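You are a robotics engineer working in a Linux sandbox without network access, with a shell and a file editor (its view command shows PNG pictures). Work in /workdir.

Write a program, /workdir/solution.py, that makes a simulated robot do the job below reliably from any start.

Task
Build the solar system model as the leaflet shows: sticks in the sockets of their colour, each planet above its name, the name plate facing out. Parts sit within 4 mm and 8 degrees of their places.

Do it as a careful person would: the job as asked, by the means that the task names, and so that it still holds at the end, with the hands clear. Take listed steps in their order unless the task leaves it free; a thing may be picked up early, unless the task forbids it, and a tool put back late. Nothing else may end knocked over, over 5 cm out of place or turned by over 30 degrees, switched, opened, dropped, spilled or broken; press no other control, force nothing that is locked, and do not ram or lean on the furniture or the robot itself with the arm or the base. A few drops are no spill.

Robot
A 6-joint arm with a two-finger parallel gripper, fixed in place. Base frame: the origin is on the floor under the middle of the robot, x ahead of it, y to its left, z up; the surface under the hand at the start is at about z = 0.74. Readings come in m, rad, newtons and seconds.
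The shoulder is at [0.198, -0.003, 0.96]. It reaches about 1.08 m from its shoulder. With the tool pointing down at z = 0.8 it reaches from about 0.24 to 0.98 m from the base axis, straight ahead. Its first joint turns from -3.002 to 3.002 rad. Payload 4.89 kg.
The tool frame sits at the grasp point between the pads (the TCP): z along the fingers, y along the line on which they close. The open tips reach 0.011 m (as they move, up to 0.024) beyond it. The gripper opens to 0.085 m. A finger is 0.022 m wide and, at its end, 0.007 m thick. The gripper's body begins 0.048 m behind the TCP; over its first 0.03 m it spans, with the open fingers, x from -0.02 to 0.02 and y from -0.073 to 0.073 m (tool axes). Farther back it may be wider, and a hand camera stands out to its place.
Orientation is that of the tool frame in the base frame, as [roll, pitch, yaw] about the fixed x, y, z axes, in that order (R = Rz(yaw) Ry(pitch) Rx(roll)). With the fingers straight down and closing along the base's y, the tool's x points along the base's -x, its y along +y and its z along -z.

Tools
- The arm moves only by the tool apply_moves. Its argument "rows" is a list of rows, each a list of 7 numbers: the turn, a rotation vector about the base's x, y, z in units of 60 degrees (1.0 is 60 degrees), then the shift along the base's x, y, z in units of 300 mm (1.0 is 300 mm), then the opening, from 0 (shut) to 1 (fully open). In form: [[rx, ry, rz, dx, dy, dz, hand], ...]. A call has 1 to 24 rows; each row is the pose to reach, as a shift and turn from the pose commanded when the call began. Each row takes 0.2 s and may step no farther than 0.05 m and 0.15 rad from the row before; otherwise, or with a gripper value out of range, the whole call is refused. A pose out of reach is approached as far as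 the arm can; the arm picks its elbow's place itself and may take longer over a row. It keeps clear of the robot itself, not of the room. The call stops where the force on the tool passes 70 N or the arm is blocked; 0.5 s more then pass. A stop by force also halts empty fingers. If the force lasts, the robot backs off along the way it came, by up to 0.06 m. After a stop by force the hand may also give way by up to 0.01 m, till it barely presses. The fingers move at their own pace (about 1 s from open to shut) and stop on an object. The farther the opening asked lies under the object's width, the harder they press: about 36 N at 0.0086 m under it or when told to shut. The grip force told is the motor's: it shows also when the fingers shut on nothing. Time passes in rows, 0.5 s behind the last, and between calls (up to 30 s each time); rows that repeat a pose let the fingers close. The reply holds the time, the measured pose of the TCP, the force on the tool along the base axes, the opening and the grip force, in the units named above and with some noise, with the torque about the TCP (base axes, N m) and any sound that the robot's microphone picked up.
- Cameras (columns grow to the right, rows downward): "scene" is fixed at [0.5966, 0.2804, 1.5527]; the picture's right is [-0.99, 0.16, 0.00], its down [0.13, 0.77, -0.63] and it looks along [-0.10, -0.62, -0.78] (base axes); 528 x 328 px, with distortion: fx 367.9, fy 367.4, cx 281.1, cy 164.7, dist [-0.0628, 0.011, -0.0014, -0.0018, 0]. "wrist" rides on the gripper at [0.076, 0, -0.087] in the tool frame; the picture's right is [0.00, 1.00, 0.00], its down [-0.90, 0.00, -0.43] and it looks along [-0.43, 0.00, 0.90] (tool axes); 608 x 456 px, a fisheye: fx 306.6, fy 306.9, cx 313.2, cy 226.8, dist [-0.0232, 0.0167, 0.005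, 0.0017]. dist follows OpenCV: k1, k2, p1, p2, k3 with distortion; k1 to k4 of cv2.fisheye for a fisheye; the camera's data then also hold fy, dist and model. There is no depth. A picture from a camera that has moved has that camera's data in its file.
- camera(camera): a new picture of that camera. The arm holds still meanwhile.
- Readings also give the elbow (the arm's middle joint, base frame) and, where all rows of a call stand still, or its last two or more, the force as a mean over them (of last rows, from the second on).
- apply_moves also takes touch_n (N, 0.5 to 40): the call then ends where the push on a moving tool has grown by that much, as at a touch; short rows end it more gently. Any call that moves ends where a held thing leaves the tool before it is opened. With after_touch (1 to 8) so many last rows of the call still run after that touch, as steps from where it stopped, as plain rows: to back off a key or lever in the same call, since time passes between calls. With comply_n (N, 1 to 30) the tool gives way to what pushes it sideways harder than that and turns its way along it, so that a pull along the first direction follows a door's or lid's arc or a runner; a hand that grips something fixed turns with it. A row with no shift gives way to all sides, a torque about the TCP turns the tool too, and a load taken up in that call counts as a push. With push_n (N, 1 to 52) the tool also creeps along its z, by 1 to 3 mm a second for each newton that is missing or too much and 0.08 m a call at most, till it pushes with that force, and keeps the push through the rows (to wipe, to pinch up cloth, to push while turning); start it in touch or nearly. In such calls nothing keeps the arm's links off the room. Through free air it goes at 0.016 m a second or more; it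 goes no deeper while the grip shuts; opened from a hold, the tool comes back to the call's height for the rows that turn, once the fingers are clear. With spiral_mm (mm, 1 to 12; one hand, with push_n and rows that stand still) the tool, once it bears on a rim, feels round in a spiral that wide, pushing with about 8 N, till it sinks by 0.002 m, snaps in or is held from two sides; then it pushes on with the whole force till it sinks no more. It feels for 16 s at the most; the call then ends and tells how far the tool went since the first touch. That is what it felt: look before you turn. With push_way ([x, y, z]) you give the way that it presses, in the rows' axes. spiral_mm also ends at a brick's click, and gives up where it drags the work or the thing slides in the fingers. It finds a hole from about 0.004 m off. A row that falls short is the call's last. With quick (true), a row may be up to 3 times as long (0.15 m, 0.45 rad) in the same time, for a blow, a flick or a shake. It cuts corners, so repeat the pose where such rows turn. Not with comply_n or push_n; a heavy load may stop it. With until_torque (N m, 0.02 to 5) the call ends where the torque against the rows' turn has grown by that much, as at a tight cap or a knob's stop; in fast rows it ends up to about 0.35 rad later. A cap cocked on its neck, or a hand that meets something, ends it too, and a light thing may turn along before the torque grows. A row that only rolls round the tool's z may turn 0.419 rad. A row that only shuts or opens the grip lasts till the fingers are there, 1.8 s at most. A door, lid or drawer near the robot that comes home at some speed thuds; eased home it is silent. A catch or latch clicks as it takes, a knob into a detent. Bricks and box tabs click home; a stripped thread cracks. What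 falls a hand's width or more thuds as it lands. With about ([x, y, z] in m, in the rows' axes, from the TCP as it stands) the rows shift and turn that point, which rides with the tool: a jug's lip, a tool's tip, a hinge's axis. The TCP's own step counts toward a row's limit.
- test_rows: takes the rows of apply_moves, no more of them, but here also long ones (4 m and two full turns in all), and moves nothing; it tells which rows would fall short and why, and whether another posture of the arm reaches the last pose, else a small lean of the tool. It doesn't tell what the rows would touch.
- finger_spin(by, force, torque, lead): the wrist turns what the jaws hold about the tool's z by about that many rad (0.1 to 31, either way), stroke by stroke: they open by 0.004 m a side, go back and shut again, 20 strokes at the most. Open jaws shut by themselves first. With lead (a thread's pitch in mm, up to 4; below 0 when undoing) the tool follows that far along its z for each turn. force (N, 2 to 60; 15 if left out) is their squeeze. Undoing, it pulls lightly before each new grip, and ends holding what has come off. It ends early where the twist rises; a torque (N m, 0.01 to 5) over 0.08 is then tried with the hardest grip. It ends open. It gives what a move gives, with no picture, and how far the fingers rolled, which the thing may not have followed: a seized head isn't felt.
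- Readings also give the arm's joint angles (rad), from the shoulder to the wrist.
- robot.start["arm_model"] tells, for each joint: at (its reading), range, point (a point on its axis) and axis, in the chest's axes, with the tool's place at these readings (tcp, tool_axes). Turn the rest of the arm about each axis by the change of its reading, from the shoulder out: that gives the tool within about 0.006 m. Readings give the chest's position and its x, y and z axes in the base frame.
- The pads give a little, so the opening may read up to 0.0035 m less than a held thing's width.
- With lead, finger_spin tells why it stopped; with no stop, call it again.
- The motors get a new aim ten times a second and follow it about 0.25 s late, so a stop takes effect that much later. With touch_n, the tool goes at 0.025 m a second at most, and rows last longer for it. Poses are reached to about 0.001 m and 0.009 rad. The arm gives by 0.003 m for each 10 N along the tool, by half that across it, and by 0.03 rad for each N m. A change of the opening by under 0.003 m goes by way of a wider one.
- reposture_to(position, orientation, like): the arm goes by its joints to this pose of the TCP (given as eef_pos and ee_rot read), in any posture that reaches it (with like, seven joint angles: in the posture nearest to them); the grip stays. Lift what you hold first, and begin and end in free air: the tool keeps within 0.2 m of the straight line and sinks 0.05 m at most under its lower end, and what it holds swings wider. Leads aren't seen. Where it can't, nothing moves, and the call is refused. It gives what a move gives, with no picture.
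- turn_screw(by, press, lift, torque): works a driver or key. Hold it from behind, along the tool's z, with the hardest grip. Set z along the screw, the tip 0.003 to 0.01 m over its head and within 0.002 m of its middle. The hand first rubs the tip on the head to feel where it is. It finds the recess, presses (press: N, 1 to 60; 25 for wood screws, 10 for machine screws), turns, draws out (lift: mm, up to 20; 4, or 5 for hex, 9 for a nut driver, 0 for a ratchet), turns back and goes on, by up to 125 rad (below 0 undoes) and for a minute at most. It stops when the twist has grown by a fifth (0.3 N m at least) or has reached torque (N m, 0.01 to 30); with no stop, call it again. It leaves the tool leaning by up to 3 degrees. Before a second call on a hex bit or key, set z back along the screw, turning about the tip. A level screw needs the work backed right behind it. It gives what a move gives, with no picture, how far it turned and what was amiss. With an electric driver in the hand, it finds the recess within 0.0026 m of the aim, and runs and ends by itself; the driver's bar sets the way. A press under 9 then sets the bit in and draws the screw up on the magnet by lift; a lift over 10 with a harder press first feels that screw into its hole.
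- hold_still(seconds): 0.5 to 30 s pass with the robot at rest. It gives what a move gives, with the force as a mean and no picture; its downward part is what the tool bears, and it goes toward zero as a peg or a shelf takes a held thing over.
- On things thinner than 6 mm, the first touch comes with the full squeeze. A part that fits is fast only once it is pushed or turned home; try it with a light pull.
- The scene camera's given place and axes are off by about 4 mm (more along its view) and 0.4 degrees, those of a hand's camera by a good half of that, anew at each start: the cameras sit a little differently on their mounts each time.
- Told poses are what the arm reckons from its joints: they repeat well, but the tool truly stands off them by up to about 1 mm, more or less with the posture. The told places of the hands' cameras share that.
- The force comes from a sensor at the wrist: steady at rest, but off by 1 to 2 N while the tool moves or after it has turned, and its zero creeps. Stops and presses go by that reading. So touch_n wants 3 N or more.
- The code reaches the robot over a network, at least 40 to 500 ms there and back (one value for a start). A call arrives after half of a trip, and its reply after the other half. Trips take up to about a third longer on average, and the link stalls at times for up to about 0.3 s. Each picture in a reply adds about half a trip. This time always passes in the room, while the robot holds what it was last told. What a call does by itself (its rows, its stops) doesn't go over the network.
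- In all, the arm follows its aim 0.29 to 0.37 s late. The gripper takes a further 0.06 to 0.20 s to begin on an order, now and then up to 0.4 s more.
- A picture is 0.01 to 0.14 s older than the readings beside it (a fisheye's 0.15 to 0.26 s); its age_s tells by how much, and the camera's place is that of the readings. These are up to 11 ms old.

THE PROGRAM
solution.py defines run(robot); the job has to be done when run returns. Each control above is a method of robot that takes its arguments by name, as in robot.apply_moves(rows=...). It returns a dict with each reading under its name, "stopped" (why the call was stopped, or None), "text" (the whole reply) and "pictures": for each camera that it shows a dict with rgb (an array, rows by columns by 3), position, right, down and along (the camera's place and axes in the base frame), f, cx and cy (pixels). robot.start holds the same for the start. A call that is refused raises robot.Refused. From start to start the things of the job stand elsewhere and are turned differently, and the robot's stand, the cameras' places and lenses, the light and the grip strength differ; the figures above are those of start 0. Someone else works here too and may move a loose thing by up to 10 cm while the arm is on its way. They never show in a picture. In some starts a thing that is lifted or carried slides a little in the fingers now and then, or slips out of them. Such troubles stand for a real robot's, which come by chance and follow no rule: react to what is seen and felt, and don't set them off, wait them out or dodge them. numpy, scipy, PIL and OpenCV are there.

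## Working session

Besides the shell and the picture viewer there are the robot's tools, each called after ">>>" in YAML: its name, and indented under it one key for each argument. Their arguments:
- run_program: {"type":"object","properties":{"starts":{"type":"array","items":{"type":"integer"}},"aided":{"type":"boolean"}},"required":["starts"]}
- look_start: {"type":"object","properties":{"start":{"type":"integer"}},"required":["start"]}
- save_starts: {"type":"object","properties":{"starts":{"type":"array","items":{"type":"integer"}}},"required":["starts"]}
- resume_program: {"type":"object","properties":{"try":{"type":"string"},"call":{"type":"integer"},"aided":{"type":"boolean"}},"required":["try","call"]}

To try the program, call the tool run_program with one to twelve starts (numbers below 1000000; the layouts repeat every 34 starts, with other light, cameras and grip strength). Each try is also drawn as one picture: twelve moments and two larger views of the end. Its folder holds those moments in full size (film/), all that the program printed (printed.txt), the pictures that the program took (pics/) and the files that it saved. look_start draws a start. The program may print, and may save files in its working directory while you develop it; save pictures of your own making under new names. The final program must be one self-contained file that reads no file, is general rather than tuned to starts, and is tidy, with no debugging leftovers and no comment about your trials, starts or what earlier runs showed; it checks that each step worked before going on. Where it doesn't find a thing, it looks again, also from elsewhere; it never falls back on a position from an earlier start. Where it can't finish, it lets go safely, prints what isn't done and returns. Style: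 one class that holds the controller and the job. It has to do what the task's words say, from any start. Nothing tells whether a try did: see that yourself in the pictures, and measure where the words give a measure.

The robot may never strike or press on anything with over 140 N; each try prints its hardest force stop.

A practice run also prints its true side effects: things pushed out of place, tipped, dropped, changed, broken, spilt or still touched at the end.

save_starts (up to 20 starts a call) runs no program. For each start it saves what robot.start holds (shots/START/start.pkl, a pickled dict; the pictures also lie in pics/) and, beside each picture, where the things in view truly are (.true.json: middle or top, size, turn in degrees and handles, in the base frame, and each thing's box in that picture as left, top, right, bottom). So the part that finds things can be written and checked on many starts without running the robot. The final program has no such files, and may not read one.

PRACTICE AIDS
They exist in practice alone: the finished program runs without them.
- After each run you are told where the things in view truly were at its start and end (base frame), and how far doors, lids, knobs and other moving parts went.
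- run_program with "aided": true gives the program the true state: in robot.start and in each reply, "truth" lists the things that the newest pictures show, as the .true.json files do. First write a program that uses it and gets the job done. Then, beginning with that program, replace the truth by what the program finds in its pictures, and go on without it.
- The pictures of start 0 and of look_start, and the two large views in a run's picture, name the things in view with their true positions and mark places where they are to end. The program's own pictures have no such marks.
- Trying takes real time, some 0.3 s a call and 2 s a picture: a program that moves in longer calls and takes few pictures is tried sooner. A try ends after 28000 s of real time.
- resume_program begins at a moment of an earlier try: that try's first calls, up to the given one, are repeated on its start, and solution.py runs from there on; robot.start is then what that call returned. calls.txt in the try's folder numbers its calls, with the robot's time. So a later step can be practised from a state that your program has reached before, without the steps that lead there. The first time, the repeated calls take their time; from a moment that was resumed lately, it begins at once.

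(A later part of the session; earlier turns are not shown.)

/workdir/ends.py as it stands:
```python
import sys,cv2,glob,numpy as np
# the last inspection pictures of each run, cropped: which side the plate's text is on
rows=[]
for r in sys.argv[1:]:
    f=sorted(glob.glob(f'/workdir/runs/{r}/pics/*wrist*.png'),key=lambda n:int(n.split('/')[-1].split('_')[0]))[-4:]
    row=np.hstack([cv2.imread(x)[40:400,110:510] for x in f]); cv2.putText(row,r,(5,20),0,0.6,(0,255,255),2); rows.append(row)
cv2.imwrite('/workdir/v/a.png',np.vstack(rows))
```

```bash
cd /workdir; R="035_start245 035_start206 035_start212 035_start214 035_start224 035_start228"; ./sm.sh $R; for r in $R; do grep "straighten" runs/$r/log.txt | cut -c1-100; done; python3 audit.py $R; python3 ends.py $R; python3 -c "
import cv2;a=cv2.imread('/workdir/v/a.png');cv2.imwrite('/workdir/v/a.png',cv2.resize(a,None,fx=.6,fy=.6,interpolation=cv2.INTER_AREA))"
```

```text
035_start245 1048 s
  Sun@857 104s ok grips2 down1 touch1 chk1 
035_start206 889 s
  Saturn@505 73s ok grips2 down1 touch1 chk1 
  name plate@798 72s ok grips1 down0 touch3 chk1 
035_start212 973 s
  Mercury@370 136s ok grips3 down2 touch1 chk1 
  Saturn@576 104s ok grips3 down2 touch1 chk1 
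035_start214 1124 s
  Mars@318 135s ok grips3 down2 touch1 chk1 
  Venus@553 216s ok grips5 down3 touch1 chk1 R:stopped in row 22: the held thing left  lost look
  name plate@1012 94s ok grips2 down0 touch1 chk1 lost R:stopped in row 1: the held thing left t
035_start224 972 s
  blue stick of Uranus@298 128s ok grips2 down0 touch1 chk1 R:stopped in row 15: the held thing left  lost look
  Saturn@615 70s ok grips2 down1 touch1 chk1 
035_start228 1825 s
  Mercury@422 330s FAIL grips0 down0 touch0 chk0 look look look look look look
  Earth@752 146s ok grips3 down2 touch1 chk1 
  Saturn@938 130s ok grips3 down2 touch1 chk1 
  Mercury@1412 298s ok grips4 down3 touch1 chk1 look clear
[1802s v212] straighten Jupiter [ 0.0023  0.0016 -0.0009] -0.9977 0.0100
035_start245 4 ring [-0.7  0.3 -0.8] 0.2d sh0.86 | name pl [-0.4 -0.2 -0.8] 1.6d sh0.87
035_start206 4 Saturn [-1.6 -3.4  3.9] 0.0d sh0.61 | ring [ 1. -0. -1.] 0.7d sh0.81 | name pl [ 0.3 -0.3 -0.6] 0.9d sh0.96
035_start212 4 Jupiter [-2.1  1.8 -0.2] 0.0d sh0.73 | ring [-1.4  0.  -0.8] 1.0d sh0.88 | name pl [ 0.1  0.1 -0.5] 0.3d sh0.84
035_start214 4 ring [ 1.  -0.1 -0.7] 0.8d sh0.88 | name pl [-0.5  0.1 -0. ] 1.0d sh0.91
035_start224 4 ring [-1.2  0.4 -0.8] 0.7d sh0.87 | name pl [-0.5  0.3 -0. ] 0.2d sh0.94
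035_start228 5 Jupiter [-2.2  0.5 -0.6] 0.0d sh0.64 | ring [ 0.2 -0.1 -0.7] 0.4d sh0.88 | name pl [-0.  -0.  -0.1] 0.7d sh0.98
```

View /workdir/v/a.png

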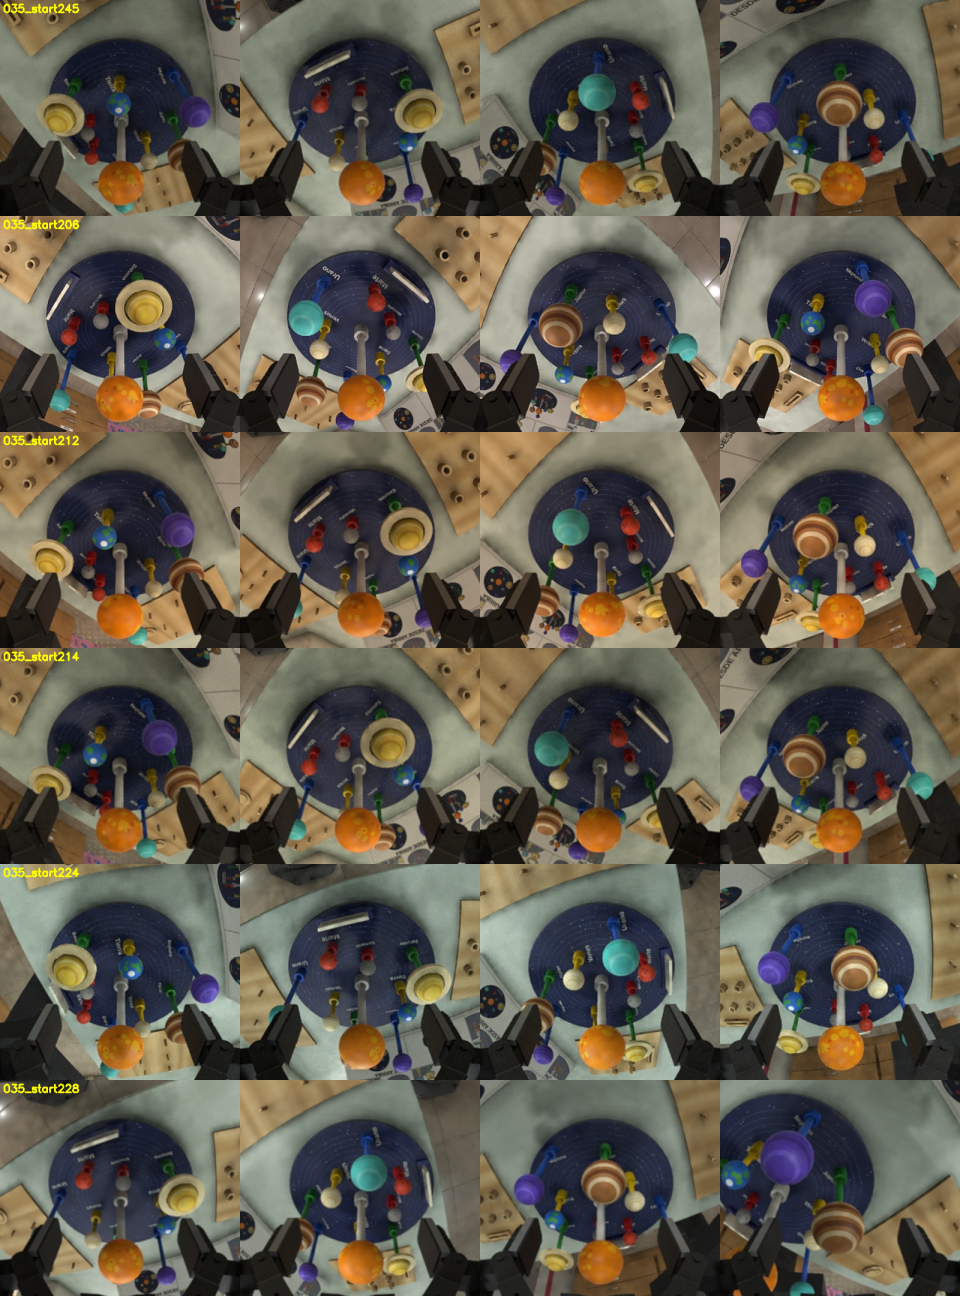

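```bash
cd /workdir; grep "candidate Mercury" runs/035_start228/log.txt | head -4 | cut -c1-120; awk '/=== install Mercury/{n++} n==1' runs/035_start228/log.txt | grep -v "find \|marks" | cut -c1-140 | head -60; echo ...; awk '/=== install Mercury/{n++} n==2' runs/035_start228/log.txt | grep -v "find \|marks" | cut -c1-140 | head -20
```

```text
[62s v13]    candidate Mercury [0.9356 0.1507 0.7505] 0.3797 0.6800 0.2401 0.0901
[62s v13]    candidate Mercury [ 0.6027 -0.7693  0.7506] 0.3342 0.5769 0.1213 0.0869
[62s v13]    candidate Mercury [ 0.5737 -0.481   0.7508] 0.2904 0.4687 0.2025 0.1379
[62s v13]    candidate Mercury [ 0.268  -0.6333  0.7494] 0.2392 0.8636 0.2188 0.3850
[422s v45] === install Mercury
[429s v46]   refit Mercury 1 [ 0.2708 -0.6346  0.75  ] [ 0.0657  0.1826 -0.981 ] True 0.5033 0.0564
[429s v46]    candidate Mercury [ 0.394  -0.5494  0.7506] 0.1917 0.4212 0.0353 0.0541
[429s v46]    candidate Mercury [ 0.2708 -0.6349  0.7506] 0.1293 0.5528 0.0538 0.0745
[429s v46]    candidate Mercury [ 0.3352 -0.601   0.7504] 0.1215 0.3717 0.0435 0.0451
[467s v54]    candidate Mercury [ 0.3817 -0.5515  0.7504] 0.1569 0.4805 0.0879 0.1176
[467s v54]    candidate Mercury [ 0.5673 -0.4716  0.7508] 0.3244 0.5742 0.3405 0.1448
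[467s v54]    candidate Mercury [0.9368 0.1599 0.7501] 0.2559 0.1541 0.2196 0.0161
[467s v54]    candidate Mercury [ 0.7621 -0.5047  0.7505] 0.2356 0.0000 0.1658 0.0000
[467s v54]    candidate Mercury [ 0.5941 -0.8727  0.7505] 0.1590 0.0000 0.0000 0.0000
[476s v55]   refit Mercury 1 [ 0.554  -0.4602  0.7531] [0. 0. 1.] False 0.5170 0.4665
[484s v56]   refit Mercury 2 [ 0.5528 -0.457   0.7518] [0. 0. 1.] False 0.3919 0.1988
[527s v64]    candidate Mercury [0.9396 0.1672 0.7506] 0.2448 0.2193 0.0944 0.0204
[527s v64]    candidate Mercury [ 0.7676 -0.5005  0.7506] 0.1793 0.3804 0.1068 0.0772
[527s v64]    candidate Mercury [ 0.6398 -0.8831  0.7499] 0.1543 0.3692 0.1433 0.0550
[527s v64]    candidate Mercury [ 0.5089 -0.9365  0.7502] 0.1372 0.3387 0.3882 0.0645
[571s v72]    candidate Mercury [ 0.2685 -0.6332  0.7499] 0.3003 0.8019 0.3314 0.4932
[571s v72]    candidate Mercury [0.9388 0.1639 0.7504] 0.2507 0.2348 0.2044 0.0277
[571s v72]    candidate Mercury [ 0.5681 -0.4761  0.7508] 0.2498 0.4967 0.1912 0.1268
[571s v72]    candidate Mercury [ 0.6346 -0.8941  0.7503] 0.2212 0.2211 0.1206 0.0313
[571s v72]    candidate Mercury [ 0.4597 -0.1799  0.7666] 0.1313 0.7049 0.6390 0.4615
[579s v73]   refit Mercury 1 [ 0.4567 -0.1808  0.7661] [0. 0. 1.] False 0.6316 0.7146
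[583s v74]   refit Mercury 2 [ 0.4577 -0.1786  0.7721] [0. 0. 1.] False 0.6672 0.6352
[588s v75]   refit Mercury 3 [ 0.4584 -0.1811  0.7662] [ 0.0516 -0.6044 -0.795 ] True 0.4579 0.4769
[601s v76]   refit Mercury 1 [ 0.4569 -0.1809  0.7661] [ 0.0516 -0.6044 -0.795 ] False 0.5920 0.6535
[604s v77]   refit Mercury 2 [ 0.4576 -0.1812  0.7661] [-0.4599 -0.5146 -0.7237] True 0.6667 0.6280
[646s v85]    candidate Mercury [ 0.4625 -0.1755  0.7668] 0.1298 0.7037 0.5555 0.3809
[646s v85]    candidate Mercury [ 0.2676 -0.633   0.7505] 0.3102 0.8720 0.2415 0.3044
[646s v85]    candidate Mercury [ 0.5666 -0.4883  0.7505] 0.2749 0.1412 -0.0083 0.0165
[646s v85]    candidate Mercury [ 0.6365 -0.8899  0.7502] 0.2386 0.4545 0.1592 0.0515
[646s v85]    candidate Mercury [ 0.7636 -0.5065  0.7505] 0.2029 0.0831 0.0733 0.0049
[658s v86]   refit Mercury 1 [ 0.27   -0.6345  0.75  ] [ 0.3691 -0.027  -0.929 ] True 0.3954 0.0719
[658s v86]    candidate Mercury [ 0.3934 -0.5483  0.7508] 0.2140 0.3757 0.0476 0.0588
[658s v86]    candidate Mercury [ 0.2701 -0.6346  0.7505] 0.1259 0.5113 0.0795 0.0773
[695s v94]    candidate Mercury [ 0.3833 -0.5504  0.7503] 0.1318 0.4147 0.0925 0.0930
[695s v94]    candidate Mercury [ 0.5724 -0.4787  0.7506] 0.2950 0.3881 0.2806 0.1183
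[695s v94]    candidate Mercury [0.9406 0.1619 0.7504] 0.2402 0.2615 0.1544 0.0234
[695s v94]    candidate Mercury [ 0.5861 -0.8807  0.7505] 0.1785 0.0000 0.0000 0.0000
[695s v94]    candidate Mercury [ 0.7621 -0.5049  0.7505] 0.1664 0.0000 0.1566 0.0000
[703s v95]   refit Mercury 1 [ 0.58   -0.4809  0.753 ] [0. 0. 1.] False 0.5016 0.3842
[707s v96]   refit Mercury 2 [ 0.5696 -0.48    0.7537] [0. 0. 1.] False 0.3297 0.1463
[752s v104]    candidate Mercury [0.9398 0.1701 0.7505] 0.2018 0.1994 0.1266 0.0190
[752s v104]    candidate Mercury [ 0.7143 -0.8392  0.7511] 0.1617 0.3660 0.0687 0.0613
[752s v104]    candidate Mercury [ 0.7582 -0.5094  0.7503] 0.1522 0.2365 -0.0343 0.0349
[752s v104]    candidate Mercury [ 0.6401 -0.8847  0.7501] 0.1450 0.4073 0.0296 0.0368
[752s v104] === end Mercury False real 831
[752s v104] === install Earth
[764s v105]   refit Earth 1 [ 0.1537 -0.551   0.7537] [-0.2007  0.6235 -0.7557] True 0.8542 0.4122
[774s v106]   refit Earth 2 [ 0.1538 -0.5508  0.7541] [-0.2442  0.7108 -0.6597] True 0.8854 0.4492
[782s v106] grip Earth [ 0.1538 -0.5508  0.7649] (array([0., 0., 0.]), np.float64(-1.5016871262054574)) room 0.0334 gap 0.0420 direct False 
[782s v107]   hover [ 0.1539 -0.5506  0.7541] [ 0.      0.0002 -0.    ] [-0.2442  0.7108 -0.6597] 0.7292 0.2826
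[782s v107]   joint [ 0.      0.0001 -0.0001] 0.8021 0.7083 0.2875
[787s v107]   at grip [-0.      0.0003 -0.0001] [-0.2, 0.0, 0.5]
[789s v107]   shut 0.0291 [-0.1, 0.1, 0.6]
[801s v107] set down Earth True [ 0.6644 -0.1061  0.7859] (array([ 0.9969, -0.1758,  0.    ]), np.float64(-1.7453292519943298)) 0.0064 [-0.9
[805s v107]   down [ 0.0003 -0.0005 -0.0004] [0.0, 0.5, 0.8] False
[814s v108]   refit Earth 1 [ 0.6661 -0.0975  0.7792] [-0.0296  0.9642  0.2633] False 0.9375 0.2661
[824s v109]   refit Earth 2 [ 0.6663 -0.0975  0.779 ] [-0.1037  0.9813  0.1623] True 0.8750 0.2237
[834s v109] grip Earth [ 0.6656 -0.0908  0.7976] (array([-0.3471, -0.0367,  0.    ]), np.float64(-1.4655051645625368)) room 0.0107 gap 0.042
[834s v110]   hover [ 0.6661 -0.0972  0.779 ] [-0.0002  0.0003 -0.    ] [-0.1037  0.9813  0.1623] 0.9583 0.2435
...
[1412s v172] === install Mercury
[1457s v180]    candidate Mercury [ 0.2678 -0.6329  0.7494] 0.2762 0.7566 0.2512 0.3887
[1457s v180]    candidate Mercury [ 0.645  -0.9048  0.7509] 0.2612 0.5677 0.2664 0.1206
[1457s v180]    candidate Mercury [ 0.5686 -0.4807  0.7507] 0.2568 0.4532 0.1034 0.1096
[1457s v180]    candidate Mercury [0.9389 0.1627 0.7503] 0.2470 0.1565 0.2455 0.0213
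[1457s v180]    candidate Mercury [ 0.2678 -0.6329  0.7494] 0.3077 0.7566 0.2512 0.2661
[1457s v180]    candidate Mercury [ 0.645  -0.9048  0.7509] 0.2612 0.5677 0.2664 0.1036
[1457s v180]    candidate Mercury [ 0.5703 -0.4777  0.7505] 0.2543 0.6049 -0.0021 0.0397
[1457s v180]    candidate Mercury [0.9508 0.1389 0.7505] 0.2332 0.1366 0.1247 0.0218
[1468s v181]   refit Mercury 1 [ 0.2675 -0.6334  0.7501] [ 0.1056  0.1265 -0.9863] True 0.6500 0.2719
[1474s v182]   refit Mercury 2 [ 0.2678 -0.6332  0.7502] [ 0.1185  0.2599 -0.9583] True 0.6531 0.2165
[1480s v182] grip Mercury [ 0.2668 -0.6232  0.7677] (array([-0.5212, -0.05  ,  0.    ]), np.float64(-1.4751283535352917)) room 0.0089 gap 0.
[1480s v183]   hover [ 0.2676 -0.6322  0.7502] [-0.0002  0.001  -0.    ] [ 0.1185  0.2599 -0.9583] 0.5868 0.2295
[1480s v183]   joint [-0.      0.0002 -0.0005] 0.5575 0.5437 0.2377
[1484s v183]   at grip [-0.0002 -0.      0.    ] [-0.1, 0.0, 0.3]
[1486s v183]   shut 0.0218 [0.3, 0.1, 0.2]
[1498s v183] set down Mercury True [0.7526 0.0219 0.7857] (array([1.0313, 0.1818, 0.    ]), np.float64(-1.3962634015954642)) 0.0021 [-0.9583
[1503s v183]   down [ 0.0001  0.0008 -0.    ] [0.4, 0.3, 0.9] False
[1512s v184]   refit Mercury 1 [0.7501 0.0391 0.7753] [-0.0266  0.9683  0.2482] False 0.7917 0.4136
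[1520s v185]   refit Mercury 2 [0.7501 0.0388 0.7745] [0.2307 0.973  0.0017] True 0.8646 0.3856
```

```bash
cd /workdir; ls; wc -l src/*; cat src/65_study.py
```

```text
__pycache__
audit.py
cal0.npy
cands.pkl
cases.pkl
core.py
core_023.py
core_024.py
core_028.py
core_pre.py
dev.py
devlib.py
devsol.py
e1.py
e2.py
ed.py
ends.py
fallback_025.py
fin.py
final_check.py
final_test.py
geo.py
holes.pkl
lg.sh
mk.sh
natsol.py
pics
pl.sh
ressol.py
runs
shots
slim.py
sm.sh
solution.py
src
src_026
src_pre
start0
t1.py
t10.py
t11.py
t12.py
t13.py
t14.py
t15.py
t16.py
t17.py
t18.py
t19.py
t2.py
t20.py
t21.py
t22.py
t23.py
t24.py
t25.py
t26.py
t27.py
t28.py
t29.py
t3.py
t30.py
t31.py
t32.py
t33.py
t34.py
t35.py
t36.py
t37.py
t38.py
t4.py
t40.py
t41.py
t42.py
t43.py
t44.py
t45.py
t46.py
t47.py
t5.py
t6.py
t7.py
t8.py
t9.py
testsol.py
v
vw.py
    91 src/00_head.py
   107 src/10_geom.py
   129 src/20_world.py
   241 src/30_motion.py
   225 src/40_vision.py
   166 src/50_survey.py
   184 src/60_parts.py
   114 src/62_axis.py
   125 src/65_study.py
   522 src/70_hand.py
   182 src/90_job.py
  2086 total

    @staticmethod
    def score(fitted):
        return fitted.share + fitted.contrast

    def is_seen(self, fitted):
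        return fitted.share > 0.35 and fitted.contrast > 0.05 and self.score(fitted) > 0.7

    def is_glimpsed(self, fitted):
        """Whether a fit at least hints at the part, as it may in the hand's shadow."""
        return self.is_seen(fitted) or fitted.share > 0.25 and fitted.contrast > 0.12

    def look_at(self, part, headings, pitch, slant):
        """A close picture of a part, which lies at this slant from the fingers' direction; None if there is no room."""
        others, options = self.obstacles(part.name), []
        boxes = self.hand_boxes(FULL_GAP)
        for rank, distance in enumerate((0.165, 0.19, 0.22, 0.26, 0.31)):
            for heading in headings:
                for cost, tilt in ((0, pitch), (1.5, pitch - 0.25), (2, pitch + 0.2)):
                    axes = self.downward(heading, tilt)
                    eye = part.centre - distance * axes @ [-np.sin(slant), 0, np.cos(slant)]
                    spot = eye - axes @ CAMERA
                    if self.headroom(spot, axes, boxes) > 0.018 and self.in_sight(eye, part.centre[None], others)[0]:
                        options.append(Bag(position=spot, axes=axes, gap=FULL_GAP, boxes=boxes, cost=cost + 0.4 * rank))
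        return self.go_over(self.ranked(options, self.obstacles(), 0.012, 0.02), 0) and self.look()

    def fit_resting(self, part, views):
        """Fits a ball at the height where it would rest, unless the views clearly show it at another."""
        resting = self.altered(part, centre=self.resting_centre(part, part.centre, (part.radius + part.half) / 2))
        fitted = self.fit_part(resting, views, (0.005, 0.005, 0.001))
        if fitted.share > 0.75 or len(views) == 1:
            return fitted
        free = self.fit_part(part, views, (0.005, 0.005, 0.005))
        return free if free.share > fitted.share + 0.15 else fitted

    def refit(self, part, views):
        """Brings a ball's pose up to date from the views. Gives the fit, and whether the ball's top is known."""
        fitted = self.fit_resting(part, views)
        for _ in range(3 if part.name == "Saturn" else 1):
            axis, sure = self.ball_axis(fitted, views)
            fitted.axes = self.settled(part, axis)
            fitted = self.fit_resting(fitted, views)
        self.note("  refit", part.name, len(views), fitted.centre, fitted.axes[:, 2], sure, fitted.share, fitted.contrast)
        if self.is_glimpsed(fitted):
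            part.centre, part.axes = fitted.centre, fitted.axes
        return fitted, sure

    def settled(self, part, axis):
        """The axes of a ball that is left with its top this way: it drops on its flat foot if that is nearly down."""
        return self.swing(UP, UP if axis[2] > part.half / part.radius else axis)

    def carve(self, part, views):
        """A copy of the part, posed along the space that all the views show in its colour."""
        step, size = 0.0025, max(part.half, part.radius)
        heights = TABLE_Z + np.arange(0.001, 0.03 + 2 * size, step)
        points = np.array([self.plane(part.centre, int(size / step) + 10, step, z) for z in heights])
        total, weights = 0.4 * np.log(0.1), 0.4
        for view in views:
            pixels = self.project(view, points.reshape(len(points), -1, 3))
            weight = self.sample(self.unexplained(view, part).free, pixels)
            like = self.sample(self.likeness(view, part.colour), pixels)
            total, weights = total + weight * np.log(0.05 + like), weights + weight
        solid = np.exp(total / weights).reshape(points.shape[:3]) * (points[..., 2] > self.ground(points))
        inside = solid >= 0.5 * solid.max()
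        lumps = ndimage.label(ndimage.binary_dilation(inside, iterations=3))[0][inside]
        spots = points[inside][lumps == np.bincount(lumps).argmax()]
        thin, _, long = np.linalg.eigh((spots - spots.mean(0)).T @ (spots - spots.mean(0)))[1].T
        axes = dict(stick=(thin, np.cross(long, thin), long), ring=(long, np.cross(thin, long), thin))
        axes = np.column_stack(axes.get(part.kind, (long, thin, np.cross(long, thin))))
        return self.altered(part, centre=np.percentile(spots @ axes, [3, 97], axis=0).mean(0) @ axes.T, axes=axes)

    def footed(self, part):
        """A steep stick, slid along itself until its foot is on the ground; any other part as it is."""
        axis = part.axes[:, 2] * np.sign(part.axes[2, 2])
        if part.kind != "stick" or axis[2] < 0.8:
            return part
        foot = part.centre - part.half * axis
        return self.altered(part, centre=part.centre - axis * (foot[2] - self.ground(foot) - 0.001) / axis[2])

    def study_ball(self, part, views):
        """Adds pictures from the sides until it is plain where the ball's hole is. Tells whether the ball is seen."""
        fitted = self.refit(part, views)[0]
        if not self.is_glimpsed(fitted) and self.find_part(part, views, part.centre, 0.12):
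            fitted = self.refit(part, views)[0]
        if self.is_glimpsed(fitted):
            toward = part.axes[:, 2] * (-1 if part.name in BANDED and part.axes[2, 2] > 0 else 1)
            for view in self.side_views(part, toward):
                views.append(view)
                fitted, sure = self.refit(part, views)
                if sure and self.is_seen(fitted) and fitted.share > 0.6 or not self.is_glimpsed(fitted):
                    break
        return self.is_seen(fitted)

    def study_shape(self, part, views):
        """Adds pictures from all sides and fits a stick, the ring or the plate to them. Tells whether it is seen."""
        views += self.side_views(part, part.axes[:, 1] + 0.5 * part.axes[:, 0])
        from_above = self.fit_part(part, views[:1], (0.005, 0.005, 0.001), (0.01, 0.01, 0.1), 0.008)
        guesses = [part, from_above, self.carve(part, views)]
        fits = [self.fit_part(self.footed(guess), views, (0.004,) * 3, (0.1,) * 3, reach)
                for guess, reach in zip(guesses, (0.003, 0.003, 0.007))]
        self.note("  shape", part.name, len(views), *[f"{f.centre} {f.axes[:, 2]} {f.share:.2f} {f.contrast:.2f} |" for f in fits])
        fitted = max(fits, key=self.score)
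        fitted = self.fit_part(fitted, views, (0.002,) * 3, (0.05,) * 3, 0.002)
        if self.is_seen(fitted):
            part.centre = fitted.centre
            part.axes = self.plate_axes(fitted, views) if part.kind == "plate" else fitted.axes
        return self.is_seen(fitted)

    def side_views(self, part, toward):
        """Pictures of a part from four sides, where there is room; the first looks this way unless that is steep."""
        first = np.arctan2(toward[1], toward[0]) if np.hypot(*toward[:2]) > 0.5 else self.heading
        for side in (0, 90, 180, 270):
            if view := self.look_at(part, first + np.radians([side, side - 20, side + 20]), 0.35, 0.65):
                yield view

    def study(self, part):
        """Looks at a part from above and from the sides to tell exactly how it lies. Tells whether it is there."""
        expected, ball = part.centre, part.kind == "ball"
        close = self.look_at(part, np.radians(np.arange(0, 360, 30)), 0, 0.3 if ball else 0.5)
        views = [close or self.view_from_above(expected)]
        if (self.study_ball if ball else self.study_shape)(part, views):
            part.views = views
            return True
        part.not_at = part.not_at[-4:] + [expected, part.centre]
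        return False
```

```bash
cd /workdir; cat src/60_parts.py
```

```text
    # ------------------------------------------------------------------ finding and measuring the parts

    def list_parts(self):
        """The parts in the order of the leaflet. Those that the kit keeps in a holder are expected there."""
        cups = {colour: [(x, y) for c, x, y in CUPS if c == colour] for colour in STICKS}
        rack, tray = self.things["rack"], self.things["tray"]

        def part(kind, name, colour, seat, radius, half, holder=None, centre=None, axes=np.eye(3)):
            return Bag(kind=kind, name=name, colour=colour, seat=seat, radius=radius, half=half, holder=holder,
                       centre=centre, axes=axes, views=[], not_at=[], doubted=False, done=False)

        def stick(seat):
            colour = SOCKETS[seat][2]
            radius, length = STICKS[colour]
            centre = self.place_in(rack, [*cups[colour].pop(), BOARD_Z + length / 2])
            return part("stick", f"{colour} stick of {seat}", colour, seat, radius, length / 2, "rack", centre)

        def ball(seat):
            colour, radius, _ = BALLS[seat]
            return part("ball", seat, colour, seat, radius, np.sqrt(radius ** 2 - FLAT_RADIUS ** 2))

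        planets = ("Mars", "Mercury", "Earth", "Venus", "Saturn", "Jupiter", "Neptune", "Uranus")
        ring = part("ring", "ring", "cream", "Saturn", RING_OUTER, RING_THICKNESS / 2, "tray",
                    self.place_in(tray, [0, PEDESTAL_Y, 0.7585]))
        plate = part("plate", "name plate", "white", None, PLATE[0] / 2, PLATE[2] / 2, "rack",
                     self.place_in(rack, [0, HOLDER_Y, BOARD_Z + PLATE[2] / 2]), self.spin(rack[2]))
        return [*map(stick, planets), *map(ball, planets), ring, stick("Sun"), ball("Sun"), plate]

    def part_outline(self, part, centre, axes, eye):
        axis = axes[:, 2]
        if part.kind == "stick":
            half = (part.half - STICK_BEVEL) * axis
            outline = self.rod_outline(centre - half, centre + half, 0.95 * part.radius, eye, 20)
            if self.is_held(part) and (eye - part.centre) @ part.axes[:, 2] > part.half + 0.01:
                outline = np.vstack([outline, self.arc(centre + half, -axis, 0.95 * part.radius, 8, eye - centre, 1.1)])
            return outline
        if part.kind == "plate":
            outline = self.box_outline(centre, axes, PLATE, np.where((eye - part.centre) @ part.axes > 0, 1, -1))
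            if part.holder:
                outline[:, 6] = outline[:, 2] > centre[2] - 0.002
            return outline
        facing = axis if (eye - part.centre) @ part.axes[:, 2] > 0 else -axis
        if part.kind == "ring":
            far = centre - eye
            return np.vstack([self.arc(centre + part.half * facing, facing, RING_OUTER, 24, far, 1.5),
                              self.arc(centre - part.half * facing, facing, RING_OUTER, 24, -far, 1.5),
                              self.arc(centre + part.half * facing, -facing, RING_INNER, 16, -far, 1.5)])
        outline = self.ball_outline(centre, part.radius, eye)
        if part.name != "Saturn":
            return outline
        middle = centre - COLLAR_DROP * axis
        collar = self.arc(middle, facing, COLLAR_RADIUS, 48)
        rays = self.unit(outline[:, :3] - eye)
        crossings = eye + rays * ((middle - eye) @ axis / (rays @ axis + 1e-9))[:, None]
        outline[:, 6] = np.linalg.norm(crossings - middle, axis=1) > COLLAR_RADIUS
        collar[:, 6] = self.in_sight(eye, 2 * collar[:, :3] - eye, np.array([[*centre, part.radius]]))
        return np.vstack([outline, collar])

    def best_shift(self, part, views, shift, frame, spheres):
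        """The shift along the frame's axes, of about this size at most, that lays most of a part's outline on edges."""
        counts = np.round(1500 * np.array(shift))
        grid = np.array(list(product(*(np.arange(-count, count + 1) / 1000 for count in counts))))
        scores = -0.5 * ((grid / shift) ** 2).sum(1)
        for view in views:
            outline = self.part_outline(part, part.centre, part.axes, self.camera_pose(view)[0])
            scores += self.edge_counts(view, outline, part.colour, grid @ frame.T, spheres)
        return grid[scores.argmax()]

    def fit_part(self, part, views, shift, turn=RIGID, reach=0.004, frame=np.eye(3), pivot=None):
        """A copy of the part, fitted to the views. It may shift along and turn about the frame's axes by so much."""
        pivot, turn = part.centre if pivot is None else pivot, RIGID if part.kind == "ball" else turn

        def pose(x):
            change = self.turn(frame @ x[3:])
            return pivot + change @ (part.centre - pivot) + frame @ x[:3], change @ part.axes

        spheres, start = self.obstacles(part.name), np.zeros(6)
        if self.held is not None and not self.is_held(part):
            spheres = np.vstack([spheres, self.part_spheres(self.in_hand())])
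        apart = np.linalg.norm(spheres[:, :3] - part.centre, axis=1)
        spheres = spheres[(apart < 0.2) & (spheres[:, 2] > part.centre[2] - max(part.half, part.radius))]
        if part.kind == "ball" or self.is_held(part):
            start[:3], reach = self.best_shift(part, views, shift, frame, spheres), 0.0015
        fit = self.fit(views, lambda x, eye: [(self.part_outline(part, *pose(x), eye), part.colour)],
                       np.zeros(6), [*shift, *turn], reach, spheres, start=start)
        centre, axes = pose(fit.values)
        return self.altered(part, centre=centre, axes=axes, share=fit.share, contrast=fit.contrast, visible=fit.visible)

    def part_patterns(self, part):
        """The ways in which a part may lie, lean or stand: (marks, height of its centre, axes, yaws to try)."""
        radius, colour = part.radius, part.colour

        def circle(size, count=12, height=0.0):
            return self.arc(height * UP, UP, size, count)[:, :3]

        def rim(width, height):
            return self.polygon(self.corners(width, height, 0), 7)[:, [0, 2, 1]]

        if part.kind == "ball":
            inner, outer = circle(0.7 * radius, 12, radius), circle(radius + 0.007, 20, radius)
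            marks = [(colour, 0.3, circle(0.35 * radius, 12, radius)), (colour, 0.7, inner), (colour, -1, outer),
                     ("foreign", 0.2, inner), ("foreign", -0.3, outer)]
            return [(marks, radius - 0.0005, np.eye(3), [0])]
        if part.kind == "ring":
            inner, outer = circle(0.025, 20), np.vstack([circle(0.035, 20), circle(0.013)])
        elif part.kind == "plate":
            inner, outer = rim(0.06, 0.024), rim(0.08, 0.044)
        else:
            inner = np.linspace(-0.9, 0.9, 9)[:, None] * part.half * UP
            outer = np.vstack([inner + [side * (radius + 0.006), 0, 0] for side in (1, -1)] + [inner[::8] * 1.3] * 2)
        patterns = []
        for tilt in np.radians([0, 25, 47, 68, 90]):
            axes = self.turn([tilt, 0, 0])
            height = self.height_of(part, axes)
            marks = [(colour, weight, spots @ axes.T + height * UP) for weight, spots in ((1, inner), (-1, outer))]
            patterns.append((marks, height, axes, np.radians(np.arange(0, 360, 8))))
        return patterns

    def height_of(self, part, axes):
        """How high a part's centre is over its lowest point."""
        spheres = self.part_spheres(self.altered(part, centre=np.zeros(3), axes=axes))
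        return (spheres[:, 3] - spheres[:, 2]).max()

    def unexplained(self, view, part):
        """The view without the other parts, the sockets, the leaflet and the bin."""
        spheres = self.obstacles(part.name, "rack", "tray")
        spheres = spheres[np.abs(spheres[:, 2] + spheres[:, 3] - DISC_Z) > 1e-3 + abs(self.things["base"][3])]
        eye, frame = self.camera_pose(view)
        spheres = spheres[self.unit(spheres[:, :3] - eye) @ frame[:, 2] > 0.3]
        sizes = 1.1 * view.lens["f"] * spheres[:, 3] / np.linalg.norm(spheres[:, :3] - eye, axis=1) + 1
        free = view.free.copy()
        for (u, v), size in zip(self.project(view, spheres[:, :3]), sizes):
            cv2.circle(free, (round(u), round(v)), round(size), 0, -1)
        return self.altered(view, free=free)

    def peg_at(self, spot):
        """The top of the tray's peg at this spot, or None."""
        pegs = self.place_in(self.things["tray"], [(x, y, PEG_Z) for x, y in PEGS])
        return next((peg for peg in pegs if np.linalg.norm(peg[:2] - spot[:2]) < 0.011), None)

    def on_cups(self, ball):
        """The centres that a ball would have on each of the rack's cups."""
        spots = [(x, y, CUP_Z + np.sqrt(ball.radius ** 2 - (STICKS[colour][0] + 0.0007) ** 2)) for colour, x, y in CUPS]
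        return self.place_in(self.things["rack"], spots)

    def resting_centre(self, part, spot, height):
        """Where the centre of a part at this spot lies: at this height over the ground, or on a peg or a cup."""
        lying = np.append(spot[:2], self.ground(spot[:3]) + height)
        if part.kind != "ball":
            return lying
        if (peg := self.peg_at(spot)) is not None:
            return peg + (part.half - BALLS[part.name][2]) * UP
        return next((centre for centre in self.on_cups(part) if np.linalg.norm(centre[:2] - spot[:2]) < 0.009), lying)

    def find_part(self, part, views, centre, span=None, least=0.08):
        """Searches the views for a part around a place, or all over the table, and notes the likeliest pose."""
        def allowed(places):
            free = self.inside("table", places) > 0.015
            for name in self.things.keys() & {"leaflet", "bin"}:
                free &= self.inside(name, places) < -0.004
            for spot in part.not_at:
                free &= np.linalg.norm(places[..., :2] - spot[:2], axis=-1) > 0.015
            return free

        masked, best = [self.unexplained(view, part) for view in views], None
        area = (centre, span) if span else (self.things["table"], 0.62)
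        shift = (0.005, 0.005, 0.001 if part.kind == "ball" else 0.003)
        for marks, height, axes, yaws in self.part_patterns(part):
            for pose, score in self.search(masked, marks, *area, yaws, 0.004, 4, allowed):
                if score > 0.12:
                    spot = self.resting_centre(part, pose, height)
                    guess = self.altered(part, centre=spot, axes=self.spin(pose[2]) @ axes)
                    near = sorted(views, key=lambda view: np.linalg.norm(self.camera_pose(view)[0] - spot))[:3]
                    found = self.fit_part(guess, near, shift, (0.1,) * 3, 0.006)
                    found.merit = found.share * (score + max(found.contrast, 0)) * min(found.visible / 80, 1) ** 0.6
                    found.merit /= 1 + 2 * max(np.linalg.norm(found.centre[:2] - centre[:2]) - 0.2, 0)
                    self.note("   candidate", part.name, found.centre, score, found.share, found.contrast, found.merit)
                    if best is None or found.merit > best.merit:
                        best = found
        if best is None or best.merit < least:
            return False
        part.centre, part.axes = best.centre, best.axes
        return True
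```

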